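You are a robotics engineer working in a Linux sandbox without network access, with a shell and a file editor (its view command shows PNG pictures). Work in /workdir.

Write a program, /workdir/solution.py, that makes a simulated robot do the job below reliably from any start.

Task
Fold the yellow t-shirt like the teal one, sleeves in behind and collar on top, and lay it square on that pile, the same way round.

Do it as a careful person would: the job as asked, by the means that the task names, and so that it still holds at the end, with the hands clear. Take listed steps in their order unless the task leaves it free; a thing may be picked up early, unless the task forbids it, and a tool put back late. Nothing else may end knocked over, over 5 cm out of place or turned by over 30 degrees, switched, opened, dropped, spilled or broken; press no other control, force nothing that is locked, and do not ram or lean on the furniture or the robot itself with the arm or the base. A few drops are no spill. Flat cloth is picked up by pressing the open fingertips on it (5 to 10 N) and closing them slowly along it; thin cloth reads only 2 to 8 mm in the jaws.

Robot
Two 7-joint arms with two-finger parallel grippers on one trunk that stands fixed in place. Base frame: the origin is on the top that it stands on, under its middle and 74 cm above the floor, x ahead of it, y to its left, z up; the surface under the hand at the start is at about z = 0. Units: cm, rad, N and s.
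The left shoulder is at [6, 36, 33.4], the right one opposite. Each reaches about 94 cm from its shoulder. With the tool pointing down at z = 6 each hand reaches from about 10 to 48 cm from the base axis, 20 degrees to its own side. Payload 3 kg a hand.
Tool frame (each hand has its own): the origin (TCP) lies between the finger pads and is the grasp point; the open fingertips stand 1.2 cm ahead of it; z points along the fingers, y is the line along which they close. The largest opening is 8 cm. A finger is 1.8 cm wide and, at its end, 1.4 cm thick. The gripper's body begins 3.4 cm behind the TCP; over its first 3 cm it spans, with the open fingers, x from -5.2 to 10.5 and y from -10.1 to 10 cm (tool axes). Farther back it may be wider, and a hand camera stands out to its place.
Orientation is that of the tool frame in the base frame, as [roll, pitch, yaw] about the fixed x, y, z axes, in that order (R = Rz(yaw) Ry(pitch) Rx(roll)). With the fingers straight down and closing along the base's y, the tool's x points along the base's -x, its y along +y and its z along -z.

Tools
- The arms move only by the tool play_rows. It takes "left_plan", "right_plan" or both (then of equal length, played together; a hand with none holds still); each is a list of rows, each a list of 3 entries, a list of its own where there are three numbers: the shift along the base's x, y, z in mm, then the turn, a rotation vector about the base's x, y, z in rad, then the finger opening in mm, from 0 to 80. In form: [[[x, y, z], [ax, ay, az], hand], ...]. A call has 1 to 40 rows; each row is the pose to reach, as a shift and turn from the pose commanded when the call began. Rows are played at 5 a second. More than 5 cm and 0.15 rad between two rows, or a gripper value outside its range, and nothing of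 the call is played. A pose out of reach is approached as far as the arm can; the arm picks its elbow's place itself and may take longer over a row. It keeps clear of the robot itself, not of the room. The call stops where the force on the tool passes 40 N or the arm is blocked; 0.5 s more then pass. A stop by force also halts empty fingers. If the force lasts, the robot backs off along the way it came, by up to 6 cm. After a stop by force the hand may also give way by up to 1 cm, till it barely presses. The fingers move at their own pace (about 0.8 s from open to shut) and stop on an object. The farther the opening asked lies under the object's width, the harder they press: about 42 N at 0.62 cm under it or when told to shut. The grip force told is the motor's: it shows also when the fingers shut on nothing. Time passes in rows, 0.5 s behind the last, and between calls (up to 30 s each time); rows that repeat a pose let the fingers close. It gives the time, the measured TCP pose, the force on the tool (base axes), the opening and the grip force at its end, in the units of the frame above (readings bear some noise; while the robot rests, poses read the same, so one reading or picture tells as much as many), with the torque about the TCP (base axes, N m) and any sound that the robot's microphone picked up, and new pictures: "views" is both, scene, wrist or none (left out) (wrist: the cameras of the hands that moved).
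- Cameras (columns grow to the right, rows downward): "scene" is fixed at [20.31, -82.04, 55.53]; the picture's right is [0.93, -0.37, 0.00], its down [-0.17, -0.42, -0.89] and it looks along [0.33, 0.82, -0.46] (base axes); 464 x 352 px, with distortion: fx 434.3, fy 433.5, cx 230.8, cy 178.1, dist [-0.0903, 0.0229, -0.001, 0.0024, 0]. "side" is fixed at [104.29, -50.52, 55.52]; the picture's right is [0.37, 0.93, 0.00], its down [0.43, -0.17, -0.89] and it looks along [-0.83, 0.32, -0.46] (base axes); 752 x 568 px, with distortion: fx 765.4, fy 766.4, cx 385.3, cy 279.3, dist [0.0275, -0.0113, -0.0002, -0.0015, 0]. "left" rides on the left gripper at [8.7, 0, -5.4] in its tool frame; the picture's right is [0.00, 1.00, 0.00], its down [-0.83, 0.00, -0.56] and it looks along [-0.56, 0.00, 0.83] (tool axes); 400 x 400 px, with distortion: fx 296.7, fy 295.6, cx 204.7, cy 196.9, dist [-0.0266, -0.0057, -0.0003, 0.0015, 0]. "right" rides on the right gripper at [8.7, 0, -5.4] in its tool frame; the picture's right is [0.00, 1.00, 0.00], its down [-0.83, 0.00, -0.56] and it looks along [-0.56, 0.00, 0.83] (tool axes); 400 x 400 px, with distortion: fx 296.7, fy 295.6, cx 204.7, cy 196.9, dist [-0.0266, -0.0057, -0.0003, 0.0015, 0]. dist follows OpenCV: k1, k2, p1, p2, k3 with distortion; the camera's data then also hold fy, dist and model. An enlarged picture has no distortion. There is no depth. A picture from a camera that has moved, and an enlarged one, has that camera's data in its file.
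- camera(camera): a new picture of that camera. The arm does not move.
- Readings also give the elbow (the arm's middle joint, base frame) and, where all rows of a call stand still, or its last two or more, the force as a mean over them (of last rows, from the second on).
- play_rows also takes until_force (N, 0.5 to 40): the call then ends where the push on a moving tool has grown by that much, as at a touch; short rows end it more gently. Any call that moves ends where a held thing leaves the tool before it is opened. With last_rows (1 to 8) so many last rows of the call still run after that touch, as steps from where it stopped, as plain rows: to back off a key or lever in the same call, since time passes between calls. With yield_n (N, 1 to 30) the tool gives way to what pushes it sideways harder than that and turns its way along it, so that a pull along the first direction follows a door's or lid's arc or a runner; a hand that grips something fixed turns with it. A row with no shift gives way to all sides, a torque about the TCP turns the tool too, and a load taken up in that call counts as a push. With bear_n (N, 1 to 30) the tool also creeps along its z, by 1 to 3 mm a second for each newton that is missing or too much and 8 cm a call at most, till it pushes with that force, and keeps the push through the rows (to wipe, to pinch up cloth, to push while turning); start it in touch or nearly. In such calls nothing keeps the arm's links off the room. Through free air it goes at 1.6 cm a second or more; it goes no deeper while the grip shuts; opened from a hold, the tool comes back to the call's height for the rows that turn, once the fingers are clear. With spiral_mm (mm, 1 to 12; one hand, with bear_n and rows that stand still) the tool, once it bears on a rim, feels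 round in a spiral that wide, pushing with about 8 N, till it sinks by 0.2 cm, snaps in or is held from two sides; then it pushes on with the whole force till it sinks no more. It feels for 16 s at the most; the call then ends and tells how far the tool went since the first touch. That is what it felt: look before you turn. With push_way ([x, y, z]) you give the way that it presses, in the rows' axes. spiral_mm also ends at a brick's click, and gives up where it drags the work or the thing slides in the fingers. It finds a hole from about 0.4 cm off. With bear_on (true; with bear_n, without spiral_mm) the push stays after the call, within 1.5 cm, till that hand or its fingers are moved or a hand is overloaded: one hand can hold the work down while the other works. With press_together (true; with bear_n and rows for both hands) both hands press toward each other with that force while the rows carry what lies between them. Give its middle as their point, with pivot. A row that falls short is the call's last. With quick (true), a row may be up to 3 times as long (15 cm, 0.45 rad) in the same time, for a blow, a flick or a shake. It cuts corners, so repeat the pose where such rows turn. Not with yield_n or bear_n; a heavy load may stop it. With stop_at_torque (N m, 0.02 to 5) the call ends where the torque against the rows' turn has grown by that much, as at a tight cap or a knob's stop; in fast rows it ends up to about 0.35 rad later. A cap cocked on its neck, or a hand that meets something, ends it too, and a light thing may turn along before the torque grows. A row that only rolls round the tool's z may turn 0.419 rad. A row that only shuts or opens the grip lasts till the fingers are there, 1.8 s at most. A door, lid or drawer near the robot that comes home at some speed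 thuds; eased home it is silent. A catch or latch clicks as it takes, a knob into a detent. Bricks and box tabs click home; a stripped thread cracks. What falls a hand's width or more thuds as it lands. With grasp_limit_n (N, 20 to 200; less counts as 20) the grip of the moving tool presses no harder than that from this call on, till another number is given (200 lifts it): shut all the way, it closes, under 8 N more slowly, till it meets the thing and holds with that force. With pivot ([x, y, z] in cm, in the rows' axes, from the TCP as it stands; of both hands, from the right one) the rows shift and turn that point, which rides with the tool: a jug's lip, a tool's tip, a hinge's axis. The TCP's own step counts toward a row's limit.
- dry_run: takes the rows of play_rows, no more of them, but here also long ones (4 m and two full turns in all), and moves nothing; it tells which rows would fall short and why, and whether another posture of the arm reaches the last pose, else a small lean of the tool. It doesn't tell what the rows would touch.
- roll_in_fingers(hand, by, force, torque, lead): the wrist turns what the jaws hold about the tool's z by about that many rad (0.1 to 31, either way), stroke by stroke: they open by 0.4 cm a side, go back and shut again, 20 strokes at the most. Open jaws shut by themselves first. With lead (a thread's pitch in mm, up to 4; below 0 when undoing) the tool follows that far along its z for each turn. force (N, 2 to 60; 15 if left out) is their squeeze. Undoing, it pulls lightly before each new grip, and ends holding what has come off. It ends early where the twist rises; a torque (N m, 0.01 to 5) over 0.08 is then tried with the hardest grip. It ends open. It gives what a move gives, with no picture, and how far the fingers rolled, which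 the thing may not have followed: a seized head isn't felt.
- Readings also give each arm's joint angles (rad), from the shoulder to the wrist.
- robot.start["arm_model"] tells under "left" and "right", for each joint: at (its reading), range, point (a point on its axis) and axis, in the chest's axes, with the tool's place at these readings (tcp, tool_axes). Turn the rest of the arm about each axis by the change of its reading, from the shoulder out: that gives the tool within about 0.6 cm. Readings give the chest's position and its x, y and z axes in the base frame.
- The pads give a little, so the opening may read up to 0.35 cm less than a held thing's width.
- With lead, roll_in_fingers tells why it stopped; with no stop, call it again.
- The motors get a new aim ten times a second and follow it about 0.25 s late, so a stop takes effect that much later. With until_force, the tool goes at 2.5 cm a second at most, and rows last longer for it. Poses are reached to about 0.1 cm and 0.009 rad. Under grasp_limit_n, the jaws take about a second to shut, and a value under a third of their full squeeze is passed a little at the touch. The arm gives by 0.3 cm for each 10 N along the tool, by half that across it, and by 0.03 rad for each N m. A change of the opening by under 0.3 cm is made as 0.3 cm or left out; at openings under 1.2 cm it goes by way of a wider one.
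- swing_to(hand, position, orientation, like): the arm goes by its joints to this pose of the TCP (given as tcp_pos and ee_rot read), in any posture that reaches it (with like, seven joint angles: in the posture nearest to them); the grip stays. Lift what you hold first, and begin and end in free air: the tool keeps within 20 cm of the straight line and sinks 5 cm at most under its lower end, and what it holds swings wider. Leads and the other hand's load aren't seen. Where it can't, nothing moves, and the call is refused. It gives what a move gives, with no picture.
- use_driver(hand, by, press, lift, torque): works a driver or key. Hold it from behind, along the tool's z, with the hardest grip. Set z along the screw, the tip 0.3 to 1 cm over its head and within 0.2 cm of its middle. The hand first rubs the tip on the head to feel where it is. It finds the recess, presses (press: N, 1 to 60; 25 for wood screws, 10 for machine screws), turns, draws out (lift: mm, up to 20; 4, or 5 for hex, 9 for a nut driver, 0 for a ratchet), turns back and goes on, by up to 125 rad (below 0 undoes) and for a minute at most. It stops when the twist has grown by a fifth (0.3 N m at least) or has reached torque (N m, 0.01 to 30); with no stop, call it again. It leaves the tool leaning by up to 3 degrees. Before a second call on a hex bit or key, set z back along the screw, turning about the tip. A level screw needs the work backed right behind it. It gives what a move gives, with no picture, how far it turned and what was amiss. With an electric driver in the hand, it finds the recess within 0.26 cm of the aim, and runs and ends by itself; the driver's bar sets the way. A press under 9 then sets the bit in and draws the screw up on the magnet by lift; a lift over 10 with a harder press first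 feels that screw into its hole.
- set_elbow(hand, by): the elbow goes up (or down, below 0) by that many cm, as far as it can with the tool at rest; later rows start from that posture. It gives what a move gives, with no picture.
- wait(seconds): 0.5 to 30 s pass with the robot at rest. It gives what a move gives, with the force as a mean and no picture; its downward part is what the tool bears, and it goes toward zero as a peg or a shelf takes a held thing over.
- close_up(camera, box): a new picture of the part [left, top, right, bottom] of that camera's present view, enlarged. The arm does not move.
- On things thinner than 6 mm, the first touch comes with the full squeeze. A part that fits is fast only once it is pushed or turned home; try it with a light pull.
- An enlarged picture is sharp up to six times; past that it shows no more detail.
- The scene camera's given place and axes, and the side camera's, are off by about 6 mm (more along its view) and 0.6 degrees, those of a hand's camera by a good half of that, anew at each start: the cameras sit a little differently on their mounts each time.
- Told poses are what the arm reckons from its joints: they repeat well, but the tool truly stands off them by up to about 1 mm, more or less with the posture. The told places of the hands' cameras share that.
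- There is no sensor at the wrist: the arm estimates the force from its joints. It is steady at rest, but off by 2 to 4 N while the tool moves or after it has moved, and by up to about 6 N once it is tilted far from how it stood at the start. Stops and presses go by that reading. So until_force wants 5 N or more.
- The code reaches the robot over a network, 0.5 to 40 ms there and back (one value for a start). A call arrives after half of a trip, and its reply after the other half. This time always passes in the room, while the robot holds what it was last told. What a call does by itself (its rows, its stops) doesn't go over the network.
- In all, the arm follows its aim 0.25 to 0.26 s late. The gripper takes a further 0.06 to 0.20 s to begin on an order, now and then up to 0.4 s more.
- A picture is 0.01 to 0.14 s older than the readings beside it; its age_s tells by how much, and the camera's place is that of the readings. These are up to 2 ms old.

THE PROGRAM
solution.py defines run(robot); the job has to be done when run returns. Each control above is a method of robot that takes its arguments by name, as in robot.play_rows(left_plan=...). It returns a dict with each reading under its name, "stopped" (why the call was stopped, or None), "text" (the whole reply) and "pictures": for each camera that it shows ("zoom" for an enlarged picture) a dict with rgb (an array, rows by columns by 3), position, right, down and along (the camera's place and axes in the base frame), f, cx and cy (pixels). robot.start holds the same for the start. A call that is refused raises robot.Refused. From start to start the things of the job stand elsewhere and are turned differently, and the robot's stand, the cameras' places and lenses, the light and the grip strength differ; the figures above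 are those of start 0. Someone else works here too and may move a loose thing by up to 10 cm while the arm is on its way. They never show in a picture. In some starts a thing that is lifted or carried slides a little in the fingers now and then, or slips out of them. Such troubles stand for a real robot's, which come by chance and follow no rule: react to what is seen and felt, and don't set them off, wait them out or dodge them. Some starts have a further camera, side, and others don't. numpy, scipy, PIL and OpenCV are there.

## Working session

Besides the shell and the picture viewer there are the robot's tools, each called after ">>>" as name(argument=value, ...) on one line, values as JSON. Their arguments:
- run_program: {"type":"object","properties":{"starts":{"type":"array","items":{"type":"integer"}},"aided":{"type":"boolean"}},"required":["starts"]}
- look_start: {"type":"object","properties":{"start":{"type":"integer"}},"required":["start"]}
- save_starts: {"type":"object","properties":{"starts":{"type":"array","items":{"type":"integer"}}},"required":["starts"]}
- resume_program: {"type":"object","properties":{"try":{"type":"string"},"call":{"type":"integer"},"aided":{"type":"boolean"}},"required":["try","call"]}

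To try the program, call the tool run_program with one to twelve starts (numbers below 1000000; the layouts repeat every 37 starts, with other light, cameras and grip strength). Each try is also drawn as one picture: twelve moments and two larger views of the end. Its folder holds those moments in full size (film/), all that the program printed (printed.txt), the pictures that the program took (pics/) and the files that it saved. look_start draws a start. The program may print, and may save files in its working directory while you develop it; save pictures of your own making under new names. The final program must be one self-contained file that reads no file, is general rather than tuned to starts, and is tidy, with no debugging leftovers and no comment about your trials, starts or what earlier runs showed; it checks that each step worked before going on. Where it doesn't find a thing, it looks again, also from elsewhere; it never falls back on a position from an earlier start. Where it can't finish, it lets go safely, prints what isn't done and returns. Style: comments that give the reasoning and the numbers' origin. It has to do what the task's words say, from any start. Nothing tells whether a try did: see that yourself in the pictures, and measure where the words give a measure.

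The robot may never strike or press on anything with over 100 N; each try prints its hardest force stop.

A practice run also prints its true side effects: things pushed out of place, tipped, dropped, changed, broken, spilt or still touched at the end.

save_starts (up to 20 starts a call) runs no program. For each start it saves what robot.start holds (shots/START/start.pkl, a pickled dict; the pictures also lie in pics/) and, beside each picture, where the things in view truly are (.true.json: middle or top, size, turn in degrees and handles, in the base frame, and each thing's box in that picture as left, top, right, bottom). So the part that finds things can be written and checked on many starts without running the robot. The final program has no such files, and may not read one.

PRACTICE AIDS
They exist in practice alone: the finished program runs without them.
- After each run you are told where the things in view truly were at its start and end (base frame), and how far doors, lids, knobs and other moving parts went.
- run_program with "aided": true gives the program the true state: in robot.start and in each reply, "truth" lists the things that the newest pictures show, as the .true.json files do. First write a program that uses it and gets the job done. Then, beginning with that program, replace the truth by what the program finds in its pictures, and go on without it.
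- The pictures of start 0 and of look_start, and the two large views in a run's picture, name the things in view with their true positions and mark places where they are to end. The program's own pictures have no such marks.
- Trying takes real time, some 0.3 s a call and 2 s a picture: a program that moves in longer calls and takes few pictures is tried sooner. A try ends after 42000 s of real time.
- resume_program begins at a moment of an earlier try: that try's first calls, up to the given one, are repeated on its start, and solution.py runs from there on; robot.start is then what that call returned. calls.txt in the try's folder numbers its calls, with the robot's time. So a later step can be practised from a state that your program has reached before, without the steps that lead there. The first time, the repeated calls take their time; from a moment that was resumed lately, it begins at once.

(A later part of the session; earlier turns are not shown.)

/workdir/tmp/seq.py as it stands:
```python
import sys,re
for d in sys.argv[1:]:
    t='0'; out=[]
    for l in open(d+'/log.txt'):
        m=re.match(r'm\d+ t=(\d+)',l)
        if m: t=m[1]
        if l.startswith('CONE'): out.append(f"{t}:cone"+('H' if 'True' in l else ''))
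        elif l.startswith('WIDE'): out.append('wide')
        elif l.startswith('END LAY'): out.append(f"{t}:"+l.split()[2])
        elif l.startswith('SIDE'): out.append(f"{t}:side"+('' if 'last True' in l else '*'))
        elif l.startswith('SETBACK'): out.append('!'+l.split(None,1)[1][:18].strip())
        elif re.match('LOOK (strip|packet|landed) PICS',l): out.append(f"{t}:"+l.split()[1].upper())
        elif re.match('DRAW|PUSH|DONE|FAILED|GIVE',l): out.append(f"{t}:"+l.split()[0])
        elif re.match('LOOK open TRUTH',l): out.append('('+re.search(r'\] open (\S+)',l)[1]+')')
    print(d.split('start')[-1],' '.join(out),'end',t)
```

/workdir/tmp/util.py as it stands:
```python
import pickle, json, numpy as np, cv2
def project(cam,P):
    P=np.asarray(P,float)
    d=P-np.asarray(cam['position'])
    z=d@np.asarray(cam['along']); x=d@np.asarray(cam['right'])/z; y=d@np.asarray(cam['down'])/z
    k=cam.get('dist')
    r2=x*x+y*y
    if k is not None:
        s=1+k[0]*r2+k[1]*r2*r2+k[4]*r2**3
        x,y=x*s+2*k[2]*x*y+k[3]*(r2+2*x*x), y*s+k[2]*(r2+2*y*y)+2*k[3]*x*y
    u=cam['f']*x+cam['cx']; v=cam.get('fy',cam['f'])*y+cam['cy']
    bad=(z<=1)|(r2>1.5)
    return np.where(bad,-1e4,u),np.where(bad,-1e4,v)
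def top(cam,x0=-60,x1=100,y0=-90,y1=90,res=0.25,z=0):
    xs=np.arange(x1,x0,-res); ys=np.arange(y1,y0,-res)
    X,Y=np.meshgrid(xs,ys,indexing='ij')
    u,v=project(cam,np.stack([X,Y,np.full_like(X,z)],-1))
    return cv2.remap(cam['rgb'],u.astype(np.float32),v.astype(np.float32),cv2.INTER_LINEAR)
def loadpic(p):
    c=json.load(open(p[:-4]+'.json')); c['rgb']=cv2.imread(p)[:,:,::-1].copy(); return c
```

View /workdir/tmp/a.png

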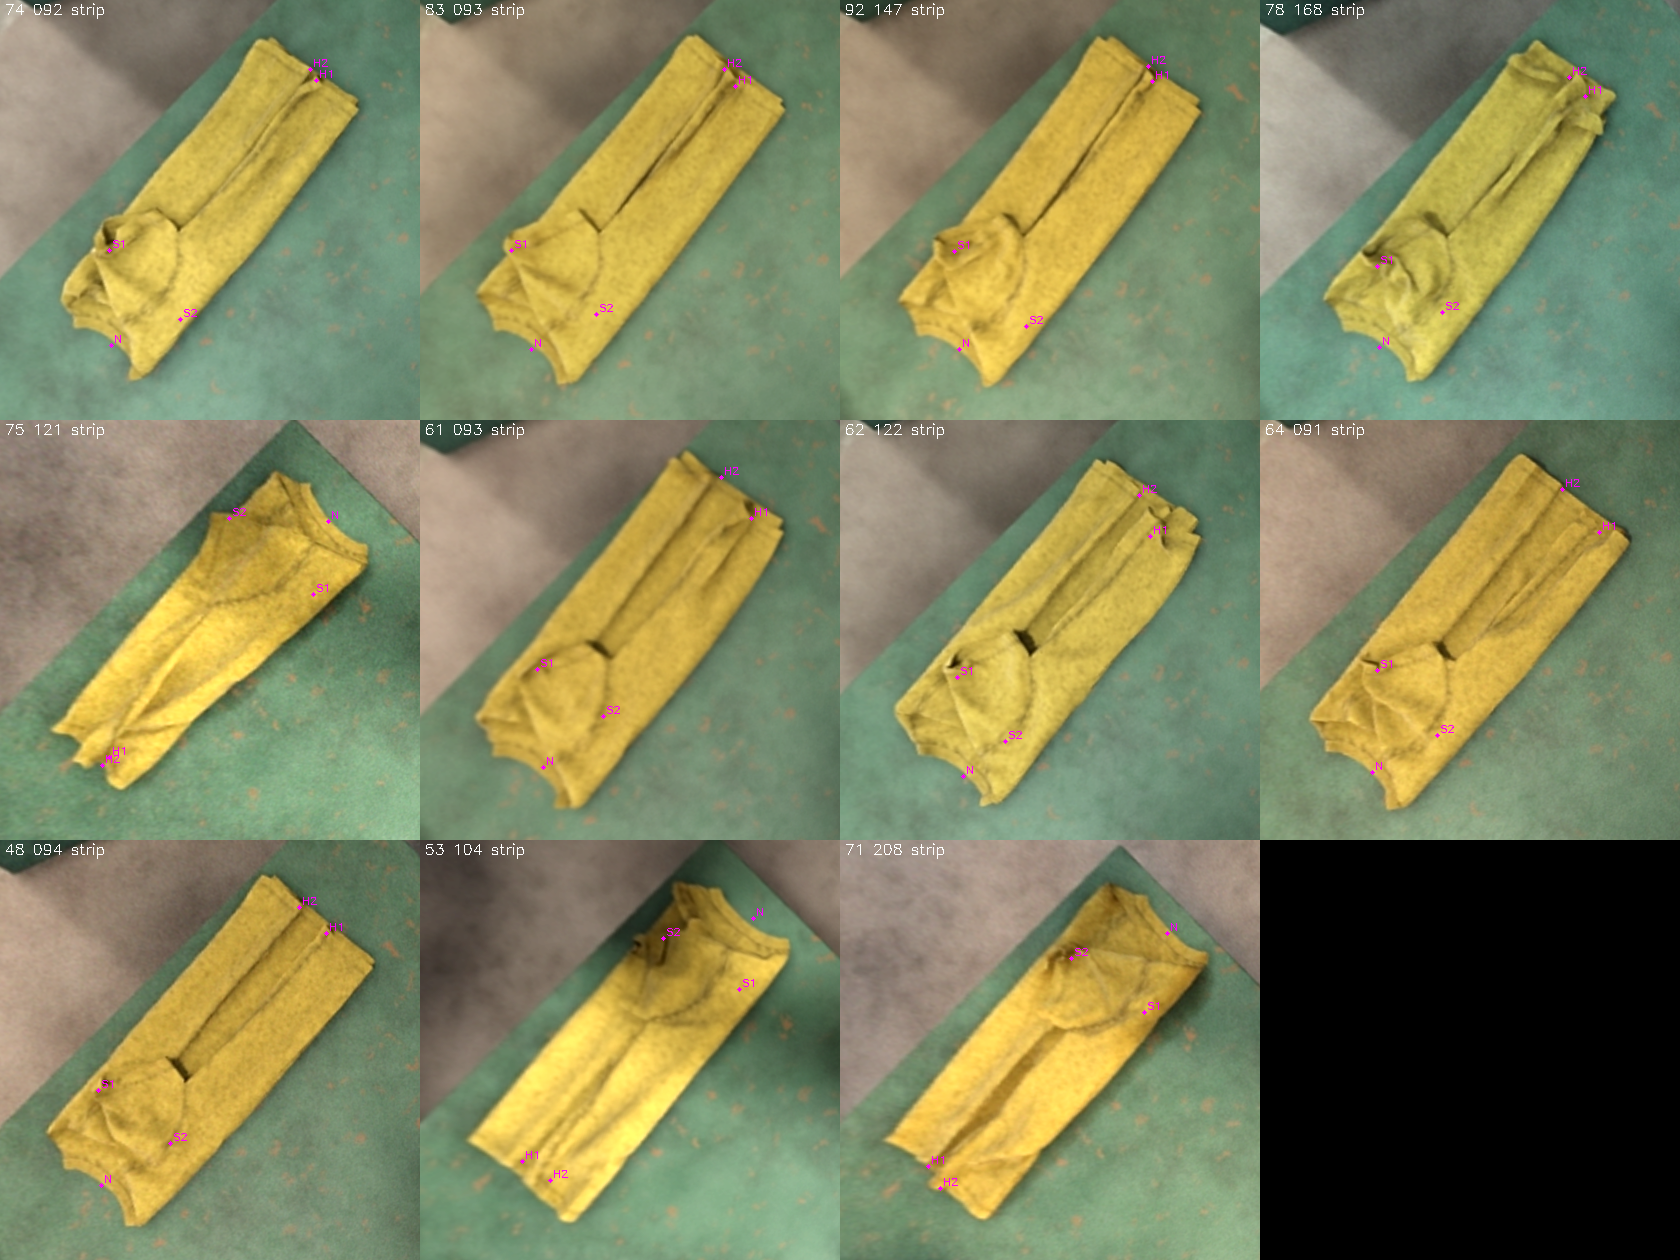

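```bash
cd /workdir; for s in 74 83 92 78 75 61 62 64 48 53 71 84; do echo "== $s (layout $((s%37)))"; grep -E '^  side|^SIDE|^half-laid|^strip collar|^packet size' runs/029_start$s/log.txt | cut -c1-330 | sed 's/, /,/g'; done
```

```text
== 74 (layout 0)
  side -1.0 flaw 0.18 chord 37.62 inside 1.09
SIDE berth [40.0,-6.0] 140 1 drag 4 last True
half-laid flaw 0.43 worst 1.43 near [-0.4,-0.9,-1.1,-1.1,-1.0,-1.0,-1.1,-1.2,-1.3,-1.4,-1.3,-1.4] bottom [-0.5,-0.3,-0.3,-0.2,-0.2,-0.0,-0.1] far [-0.2,-0.2,0.1,0.2,0.3,0.1,0.1]
strip collar 0.29 [-0.89,0.74] -0.01 edges [[7.9,7.2,6.9,7.0,6.9,7.3,7.4,7.2,7.3,8.0,7.9,7.8],[7.0,7.3,7.3,7.3,7.5,7.6,7.7,7.6,7.5,7.5,7.5,7.5]] bottom [-42.67,-43.25]
packet size [16.1,21.97] sides [8.0,8.1,8.0,8.1,7.8,7.7] [-7.8,-7.9,-8.0,-7.9,-8.0,-8.1] ends [10.8,9.7,9.8,10.5,11.0,10.3,7.8] [-10.5,-10.9,-10.9,-11.0,-10.8,-10.5,-10.0]
packet size [16.09,21.98] sides [7.9,8.0,8.1,8.0,7.9,7.9] [-8.1,-8.0,-7.9,-7.9,-8.1,-8.0] ends [10.6,9.7,9.8,10.4,11.1,10.2,7.6] [-10.2,-10.8,-11.0,-11.0,-10.9,-10.6,-10.0]
packet size [18.16,24.26] sides [7.5,7.6,7.8,8.1,8.9,9.0] [-7.4,-7.5,-8.1,-8.5,-9.2,-8.2] ends [10.5,11.8,11.8,11.4,11.4,11.7,11.8] [-12.0,-12.1,-12.0,-12.0,-11.7,-11.5,-10.4]
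packet size [18.16,24.26] sides [7.5,7.6,7.8,8.1,8.9,9.0] [-7.4,-7.5,-8.1,-8.5,-9.2,-8.2] ends [10.5,11.8,11.8,11.4,11.4,11.7,11.8] [-12.0,-12.1,-12.0,-12.0,-11.7,-11.5,-10.4]
packet size [18.33,25.21] sides [7.9,7.7,8.1,8.2,8.8,8.6] [-7.4,-7.8,-8.3,-8.8,-9.5,-8.2] ends [10.4,12.2,11.4,10.7,11.0,11.4,12.6] [-9.8,-12.5,-12.6,-12.3,-11.3,-10.5,-9.9]
== 83 (layout 9)
  side -1.0 flaw 0.16 chord 38.18 inside 1.24
  side 1.0 flaw 0.25 chord 38.68 inside 1.13
SIDE berth [42.0,-6.0] 140 1 drag 4 last True
half-laid flaw 0.42 worst 0.69 near [-0.0,-0.1,-0.2,-0.3,-0.2,-0.1,-0.2,-0.1,-0.4,-0.5,-0.4,-0.3] bottom [-0.7,-0.6,-0.5,-0.4,-0.4,-0.2,-0.2] far [-0.0,0.1,0.1,0.3,0.3,0.4,0.5]
strip collar 0.22 [-0.97,0.64] -0.01 edges [[7.5,7.5,7.3,7.3,7.4,7.4,7.6,7.6,7.5,8.1,9.0,8.2],[7.1,7.4,7.5,7.5,7.7,7.8,7.9,8.0,8.2,8.2,8.0,8.0]] bottom [-43.28,-43.62]
packet size [16.95,21.82] sides [8.3,8.2,8.2,8.6,7.9,7.8] [-8.5,-8.2,-8.2,-8.2,-8.2,-8.0] ends [10.8,10.4,9.8,10.1,10.9,10.1,9.2] [-10.5,-10.6,-10.8,-10.8,-10.8,-10.7,-10.4]
packet size [16.74,21.73] sides [8.2,8.2,8.2,8.5,7.8,8.0] [-8.2,-8.3,-8.1,-8.1,-8.1,-7.9] ends [10.8,10.2,9.7,9.9,10.7,10.1,9.1] [-10.4,-10.7,-10.8,-10.8,-10.9,-10.8,-10.5]
packet size [17.29,23.76] sides [7.8,7.4,7.9,8.2,8.6,8.7] [-7.6,-7.6,-8.0,-8.2,-8.4,-8.5] ends [10.4,11.3,11.8,10.9,10.8,11.4,11.8] [-11.6,-11.7,-11.8,-11.9,-11.9,-11.8,-11.9]
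packet size [17.29,23.76] sides [7.8,7.4,7.9,8.2,8.6,8.7] [-7.6,-7.6,-8.0,-8.2,-8.4,-8.5] ends [10.4,11.3,11.8,10.9,10.8,11.4,11.8] [-11.6,-11.7,-11.8,-11.9,-11.9,-11.8,-11.9]
packet size [17.24,24.27] sides [7.9,7.4,8.1,8.3,8.5,8.7] [-7.9,-7.8,-8.0,-8.5,-8.5,-8.5] ends [10.1,11.0,11.2,10.6,10.6,10.9,12.2] [-11.9,-12.0,-12.2,-12.0,-11.6,-11.4,-10.5]
== 92 (layout 18)
  side -1.0 flaw 0.2 chord 37.34 inside 1.31
  side 1.0 flaw 0.38 chord 38.09 inside 1.11
SIDE berth [38.0,-4.0] 140 1 drag 4 last True
half-laid flaw 0.39 worst 1.03 near [0.1,-0.1,-0.4,-0.5,-0.7,-0.8,-0.8,-0.8,-1.0,-1.0,-1.0,-0.8] bottom [-0.6,-0.4,-0.4,-0.2,0.0,-0.1,-0.1] far [-0.1,-0.1,-0.2,-0.1,-0.0,-0.1,0.2]
strip collar 0.2 [-0.8,0.86] -0.0 edges [[8.1,7.8,7.7,7.6,7.6,7.5,7.4,7.5,7.5,8.0,8.4,8.1],[7.5,7.6,7.7,7.8,7.9,7.9,8.0,7.9,8.0,7.9,7.7,7.7]] bottom [-43.19,-43.31]
packet size [16.87,21.86] sides [8.3,8.3,8.3,8.4,8.2,8.3] [-8.4,-8.3,-8.1,-8.1,-8.4,-8.3] ends [9.2,10.9,10.2,10.1,10.6,10.8,9.7] [-10.6,-10.9,-11.0,-10.8,-10.7,-10.5,-10.0]
packet size [16.98,21.88] sides [8.3,8.3,8.3,8.5,8.2,8.4] [-8.3,-8.3,-8.3,-8.2,-8.4,-8.3] ends [8.8,10.7,10.1,10.0,10.5,10.8,9.6] [-10.7,-10.9,-10.9,-10.9,-10.7,-10.5,-10.2]
packet size [24.0,18.48] sides [12.1,11.6,11.0,11.3,12.1,11.0] [-11.6,-11.7,-11.5,-11.6,-11.5,-11.2] ends [7.4,7.6,7.6,7.9,8.7,9.3,9.0] [-8.6,-8.5,-8.6,-8.6,-8.9,-9.2,-8.5]
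== 78 (layout 4)
  side -1.0 flaw 0.16 chord 37.47 inside 1.03
SIDE berth [40.0,-4.0] 140 1 drag 4 last True
half-laid flaw 0.43 worst 1.36 near [-1.4,-1.2,-1.2,-1.1,-1.2,-1.1,-1.1,-1.1,-1.0,-0.8,-0.6,-0.4] bottom [-0.6,-0.4,-0.2,-0.2,-0.0,0.2,0.2] far [-0.8,-0.3,-0.1,-0.1,-0.1,-0.1,-0.1]
strip collar 0.18 [-0.7,0.31] 0.02 edges [[6.9,7.2,7.1,7.4,7.3,7.4,7.5,7.5,7.6,7.7,7.9,8.2],[6.8,7.0,7.2,7.3,7.5,7.5,7.7,7.8,7.8,7.9,8.0,7.9]] bottom [-42.77,-42.94]
packet size [17.81,22.53] sides [8.2,8.2,8.1,7.9,8.3,8.6] [-8.1,-8.0,-8.2,-9.3,-8.0,-7.5] ends [9.8,11.2,10.1,10.1,10.7,10.8,9.9] [-10.9,-11.3,-11.2,-11.0,-10.8,-10.7,-10.4]
packet size [17.78,22.65] sides [8.3,8.3,8.1,8.0,8.3,8.5] [-7.9,-7.9,-8.3,-9.3,-7.8,-7.5] ends [9.6,11.2,10.1,10.1,10.6,10.9,9.8] [-11.1,-11.4,-11.2,-11.1,-10.8,-10.6,-10.3]
packet size [23.73,21.23] sides [9.7,9.7,10.2,11.3,12.3,11.6] [-2.9,-9.2,-11.4,-11.4,-10.8,-9.7] ends [10.7,10.4,10.0,9.5,9.0,8.6,8.3] [-5.5,-6.7,-8.3,-10.7,-9.0,-9.9,-10.3]
== 75 (layout 1)
  side 1.0 flaw 0.14 chord 36.71 inside 1.19
  side -1.0 flaw 0.19 chord 37.02 inside 1.21
SIDE berth [48.0,26.0] 320 -1 drag 14 last True
half-laid flaw 0.33 worst 1.4 near [-1.0,-1.1,-1.2,-1.4,-0.9,-0.8,-0.6,-0.3,-0.2,-0.1,-0.1,0.5] bottom [-0.2,0.4,0.0,0.2,0.1,-0.1,-0.4] far [-0.3,-0.1,-0.1,0.0,0.0,-0.0,0.2]
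strip collar 0.12 [1.27,0.7] -0.07 edges [[6.0,6.0,6.1,6.1,6.2,6.6,7.2,7.2,7.4,7.8,8.3,8.3],[5.5,6.0,6.0,6.1,6.6,6.7,6.8,7.1,7.4,8.2,9.1,7.6]] bottom [-42.75,-42.78]
packet size [16.58,20.75] sides [7.8,7.3,7.6,7.7,7.8,7.5] [-7.2,-7.0,-8.0,-8.6,-7.2,-7.2] ends [8.6,10.1,10.2,9.6,9.7,10.0,8.7] [-8.4,-10.1,-10.2,-10.2,-10.3,-10.4,-9.9]
packet size [16.9,20.83] sides [7.9,7.5,7.7,7.8,8.0,7.9] [-7.4,-7.1,-8.2,-8.8,-7.2,-7.3] ends [8.1,10.1,10.4,9.8,9.7,10.0,8.8] [-9.1,-10.0,-10.1,-10.2,-10.3,-10.4,-9.9]
packet size [17.16,23.55] sides [8.5,8.3,8.1,8.1,7.7,8.2] [-8.1,-8.3,-8.2,-8.5,-7.5,-7.5] ends [11.0,11.3,11.5,11.7,11.8,11.8,11.4] [-11.1,-11.5,-11.3,-10.4,-10.2,-10.7,-10.5]
== 61 (layout 24)
  side -1.0 flaw 0.15 chord 38.28 inside 1.28
  side 1.0 flaw 0.18 chord 38.45 inside 1.06
SIDE berth [40.0,-4.0] 140 1 drag 4 last True
half-laid flaw 0.45 worst 0.52 near [0.1,0.2,0.1,-0.0,0.1,0.2,0.1,0.1,-0.1,-0.1,0.0,0.2] bottom [-0.5,-0.3,-0.2,-0.1,0.0,-0.1,0.1] far [-0.3,-0.2,-0.2,-0.0,0.0,0.0,0.2]
strip collar 0.16 [-0.96,0.05] -0.01 edges [[8.5,8.4,8.4,8.3,8.3,8.4,8.5,8.5,8.5,8.5,8.7,8.7],[7.9,8.1,8.4,8.6,8.6,8.8,8.8,8.7,8.6,8.5,8.5,8.5]] bottom [-43.26,-43.53]
packet size [17.94,21.23] sides [8.9,8.9,8.7,8.8,8.7,8.6] [-8.9,-8.9,-8.8,-8.8,-8.7,-8.7] ends [10.3,10.2,9.6,9.6,10.1,10.2,9.0] [-10.5,-10.6,-10.6,-10.5,-10.2,-10.0,-9.9]
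packet size [17.78,21.04] sides [8.8,8.9,8.8,8.7,8.7,8.7] [-8.8,-8.9,-8.9,-8.7,-8.6,-8.6] ends [10.2,10.3,9.6,9.7,10.1,10.2,9.4] [-10.3,-10.6,-10.5,-10.4,-10.1,-9.7,-9.8]
packet size [22.27,18.97] sides [9.2,11.3,11.2,8.5,11.6,10.0] [-10.6,-10.4,-10.3,-10.4,-10.2,-9.9] ends [9.0,8.6,8.3,7.9,7.4,7.3,6.9] [-9.2,-9.4,-9.5,-9.4,-9.1,-9.0,-8.9]
== 62 (layout 25)
  side -1.0 flaw 0.3 chord 36.22 inside 0.83
SIDE berth [40.0,-6.0] 140 1 drag 4 last True
half-laid flaw 0.29 worst 1.11 near [-0.2,-0.5,-0.6,-0.6,-0.4,-0.4,-0.2,-0.1,0.0,0.2,0.6,0.8] bottom [-0.1,0.2,0.4,0.5,0.6,0.8,1.1] far [-0.5,-0.6,-0.5,-0.4,-0.2,-0.2,-0.3]
strip collar 0.19 [-1.38,0.3] 0.03 edges [[8.3,8.2,7.9,7.9,8.1,8.3,8.4,8.4,8.4,8.2,8.4,8.4],[8.0,8.2,8.1,8.3,8.5,8.4,8.2,8.0,8.2,8.3,8.3,8.7]] bottom [-42.57,-42.76]
packet size [17.54,21.0] sides [8.7,8.6,8.5,8.5,8.8,8.8] [-8.6,-8.6,-8.6,-8.7,-8.6,-8.5] ends [10.1,10.5,10.1,10.0,10.4,10.0,9.2] [-10.3,-10.4,-10.6,-10.5,-10.4,-10.4,-10.4]
packet size [17.62,21.03] sides [8.7,8.6,8.6,8.6,8.8,8.9] [-8.6,-8.5,-8.6,-8.7,-8.7,-8.6] ends [10.1,10.4,10.2,10.0,10.4,10.0,9.1] [-10.3,-10.6,-10.5,-10.6,-10.4,-10.5,-10.4]
packet size [22.11,20.03] sides [6.9,9.6,10.6,10.1,10.2,9.3] [-9.0,-9.6,-9.9,-10.4,-10.5,-10.6] ends [8.8,8.3,8.3,8.4,8.3,9.2,9.8] [-8.9,-8.7,-8.5,-8.2,-8.1,-10.0,-9.6]
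== 64 (layout 27)
  side -1.0 flaw 0.17 chord 37.12 inside 1.19
  side 1.0 flaw 0.09 chord 37.72 inside 1.23
SIDE berth [40.0,-6.0] 140 1 drag 4 last True
half-laid flaw 0.34 worst 1.05 near [-0.0,-0.3,-0.2,-0.3,-0.2,-0.3,-0.6,-0.7,-0.7,-0.8,-0.9,-1.1] bottom [-0.6,-0.3,-0.0,-0.1,-0.3,-0.2,-0.3] far [-0.2,-0.1,0.2,0.2,0.1,0.0,-0.1]
strip collar 0.25 [-0.69,-0.14] -0.03 edges [[8.7,8.6,8.6,8.6,8.5,8.6,8.6,8.5,8.4,8.4,8.2,8.1],[8.7,8.8,8.8,8.7,8.6,8.6,8.7,8.6,8.4,8.4,8.4,8.2]] bottom [-43.4,-43.62]
strip collar 0.22 [-0.56,0.25] -0.04 edges [[8.8,8.6,8.7,8.7,8.6,8.6,8.5,8.5,8.4,8.4,8.3,8.3],[8.8,8.7,8.8,8.6,8.5,8.7,8.6,8.5,8.5,8.4,8.3,8.1]] bottom [-43.44,-43.65]
packet size [18.6,21.1] sides [9.3,9.2,9.0,9.1,9.1,9.1] [-9.0,-9.3,-9.3,-9.1,-8.8,-9.3] ends [9.6,10.6,10.0,9.1,10.5,10.5,9.8] [-9.7,-10.0,-10.2,-10.6,-10.4,-10.2,-10.1]
packet size [18.65,21.11] sides [9.2,9.1,9.1,9.0,9.0,9.1] [-9.0,-9.4,-9.2,-9.1,-8.9,-9.4] ends [9.7,10.6,9.9,9.0,10.4,10.4,9.9] [-9.6,-10.0,-10.4,-10.5,-10.5,-10.4,-10.2]
packet size [24.0,20.16] sides [11.7,11.7,11.1,10.4,8.4,7.1] [-10.3,-12.2,-11.8,-10.3,-10.0,-9.6] ends [10.1,9.6,8.9,7.5,9.1,8.8,6.9] [-8.6,-8.5,-8.5,-8.4,-8.5,-9.0,-9.7]
== 48 (layout 11)
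  side -1.0 flaw 0.11 chord 37.67 inside 0.98
  side 1.0 flaw 0.23 chord 38.29 inside 1.2
SIDE berth [40.0,-4.0] 140 1 drag 4 last True
half-laid flaw 0.39 worst 0.81 near [0.3,0.1,-0.1,-0.1,-0.2,-0.3,-0.3,-0.4,-0.5,-0.8,-0.8,-0.6] bottom [-0.7,-0.7,-0.3,-0.3,-0.3,-0.1,-0.1] far [0.0,-0.0,-0.0,0.1,0.1,0.3,0.2]
strip collar 0.22 [-0.98,0.94] -0.01 edges [[9.0,8.8,8.7,8.3,8.4,8.4,8.4,8.4,8.4,8.3,8.5,8.4],[8.6,8.7,8.7,8.7,8.7,8.6,8.4,8.4,8.6,8.6,8.3,8.3]] bottom [-43.24,-43.18]
packet size [18.03,21.2] sides [9.0,9.0,9.0,9.0,8.8,9.0] [-9.1,-9.1,-8.9,-8.9,-8.9,-8.9] ends [10.1,10.1,10.2,10.1,10.6,9.9,9.9] [-10.4,-10.4,-10.6,-10.4,-10.4,-10.3,-9.9]
packet size [18.23,21.28] sides [8.9,9.1,8.9,8.8,8.6,9.0] [-9.1,-8.9,-8.9,-8.9,-8.9,-8.8] ends [10.1,10.2,10.2,10.0,10.7,9.8,9.8] [-10.4,-10.4,-10.6,-10.5,-10.3,-10.2,-10.0]
packet size [25.69,26.15] sides [9.5,10.1,12.9,12.3,11.5,10.7] [-12.6,-12.9,-12.2,-10.7,-7.6,-4.5] ends [3.8,6.4,8.2,9.9,11.2,12.4,13.2] [-11.5,-13.0,-11.5,-10.6,-9.2,-8.8,-9.7]
== 53 (layout 16)
  side 1.0 flaw 0.34 chord 37.63 inside 1.01
  side -1.0 flaw 0.2 chord 37.93 inside 1.17
SIDE berth [48.0,26.0] 320 -1 drag 14 last True
half-laid flaw 0.23 worst 0.89 near [0.9,0.7,0.6,0.4,0.2,-0.0,-0.3,-0.5,-0.5,-0.6,-0.7,-0.8] bottom [0.4,0.4,0.2,0.0,-0.1,-0.1,-0.0] far [-0.1,-0.1,-0.2,-0.2,-0.2,-0.1,-0.1]
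strip collar 0.16 [0.2,0.82] 0.02 edges [[8.1,8.1,8.2,7.9,8.0,7.9,7.8,7.9,7.8,7.9,7.9,7.8],[8.0,8.1,8.1,8.1,8.2,8.1,7.9,7.8,7.9,7.8,7.7,7.8]] bottom [-42.33,-42.34]
packet size [17.0,22.17] sides [8.3,8.4,8.4,8.3,8.3,8.4] [-8.3,-8.4,-8.5,-8.2,-8.2,-8.0] ends [9.4,11.0,10.8,10.0,10.0,10.7,10.5] [-10.8,-11.1,-10.9,-10.5,-10.1,-9.8,-9.4]
packet size [17.05,22.06] sides [8.2,8.4,8.3,8.3,8.4,8.4] [-8.3,-8.4,-8.5,-8.3,-8.3,-8.0] ends [9.3,10.7,10.6,9.9,10.0,10.7,10.5] [-10.9,-11.1,-10.9,-10.5,-10.1,-9.8,-9.4]
packet size [16.92,20.15] sides [8.0,7.8,7.7,8.1,8.2,8.5] [-7.6,-7.8,-8.0,-8.0,-8.2,-8.5] ends [8.8,9.1,6.2,6.5,9.5,9.6,10.1] [-9.9,-10.1,-10.1,-10.1,-10.1,-9.9,-9.7]
== 71 (layout 34)
  side 1.0 flaw 0.32 chord 38.22 inside 0.96
  side -1.0 flaw 0.22 chord 38.07 inside 1.17
SIDE berth [46.0,28.0] 320 -1 drag 4 last True
half-laid flaw 0.19 worst 0.93 near [-0.5,-0.4,-0.4,-0.5,-0.6,-0.7,-0.6,-0.8,-0.9,-0.9,-0.8,-0.5] bottom [0.1,0.1,0.1,0.2,-0.0,-0.1,-0.1] far [0.1,0.1,-0.0,-0.1,-0.2,-0.1,-0.1]
strip collar 0.18 [0.47,0.04] -0.03 edges [[7.8,7.8,7.6,7.6,7.8,8.0,8.0,8.0,8.0,8.1,7.9,8.1],[7.5,7.6,7.8,7.8,8.0,8.1,8.1,7.9,8.1,7.9,7.9,8.0]] bottom [-42.6,-42.6]
strip collar 0.17 [0.79,0.16] -0.05 edges [[7.7,7.7,7.7,7.6,7.8,8.0,8.0,8.0,8.0,8.1,7.9,7.9],[7.5,7.5,7.7,7.9,8.0,8.0,8.0,8.0,8.1,7.9,7.9,7.9]] bottom [-42.61,-42.72]
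packet size [17.09,20.1] sides [8.4,8.5,8.4,8.3,8.2,8.1] [-8.5,-8.6,-8.4,-8.3,-8.0,-8.2] ends [9.0,10.1,9.5,9.4,9.6,10.1,8.9] [-9.8,-10.1,-10.1,-10.0,-9.9,-10.0,-9.9]
packet size [17.11,20.11] sides [8.5,8.5,8.4,8.1,8.2,8.1] [-8.6,-8.5,-8.4,-8.3,-8.1,-8.1] ends [9.3,10.1,9.7,9.4,9.6,10.1,9.0] [-9.9,-10.0,-10.1,-10.0,-10.0,-10.0,-10.0]
packet size [17.31,21.98] sides [7.7,8.1,8.1,8.1,8.4,8.6] [-7.4,-8.1,-8.2,-7.8,-8.3,-8.6] ends [11.1,10.3,10.2,7.5,7.5,9.8,9.4] [-11.0,-10.8,-10.4,-10.5,-10.3,-10.4,-10.0]
== 84 (layout 10)
  side 1.0 flaw 0.23 chord 37.71 inside 0.84
  side -1.0 flaw 0.33 chord 37.63 inside 1.08
SIDE berth [38.0,6.0] 40 1 drag 4 last True
half-laid flaw 0.72 worst 3.8 near [-2.2,-2.1,-2.0,-1.9,-1.1,-1.0,-0.7,-0.2,0.2,0.8,1.5,1.9] bottom [3.8,-0.4,0.2,2.5,3.8,3.8,3.8] far [-3.2,-2.8,-2.3,-1.3,-0.7,-0.4,-0.2]
```

```bash
cd /workdir; HALF=36 python tmp/watch.py 'LOOK (open|side|strip|packet|landed)' 6 280 runs/029_start{84,75,53,71}; python tmp/seq.py runs/029_start{84,75,53,71}
```

```text
84 40:PUSH 48:PUSHED 48:PUSHED 48:PUSHED 48:PUSHED (0.2) 53:cone wide (0.68) !stopped in row 2 ( (0.7) 176:shoulders (0.74) 199:cone wide (0.69) 267:hem (0.87) 318:side 333:cone wide (0.64) 423:shoulders (0.91) end 439
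75 41:PUSH 54:PUSHED 54:PUSHED 54:PUSHED 54:PUSHED (0.21) 58:cone wide (0.64) 121:shoulders (0.79) 149:hem (0.89) 184:side 220:STRIP 257:PACKET 262:PUSH 271:PUSHED 271:PUSHED 271:PUSHED 271:PUSHED 275:PACKET 305:LANDED 311:PUSH (0.23) (0.23) 325:cone wide (0.62) end 374
53 40:PUSH 53:PUSHED 53:PUSHED 53:PUSHED 53:PUSHED (0.2) 57:cone wide (0.73) 123:hem (0.96) 158:side 203:STRIP 230:PACKET 235:PUSH 243:PUSHED 243:PUSHED 243:PUSHED 243:PUSHED 249:PACKET 293:LANDED 297:PUSH (0.23) (0.23) 311:cone wide !the cloth slipped wide (0.54) end 403
71 41:PUSH 56:PUSHED 56:PUSHED 56:PUSHED 56:PUSHED (0.2) 60:cone wide (0.6) 133:shoulders (0.55) 148:cone wide (0.49) 201:coneH wide (0.77) 255:hem (0.95) 306:side 343:STRIP !stopped in row 2 ( 357:STRIP 380:PACKET 386:PUSH 394:PUSHED 394:PUSHED 394:PUSHED 394:PUSHED 400:PACKET 444:LANDED 448:PUSH (0.24) (0.24) end 464
```

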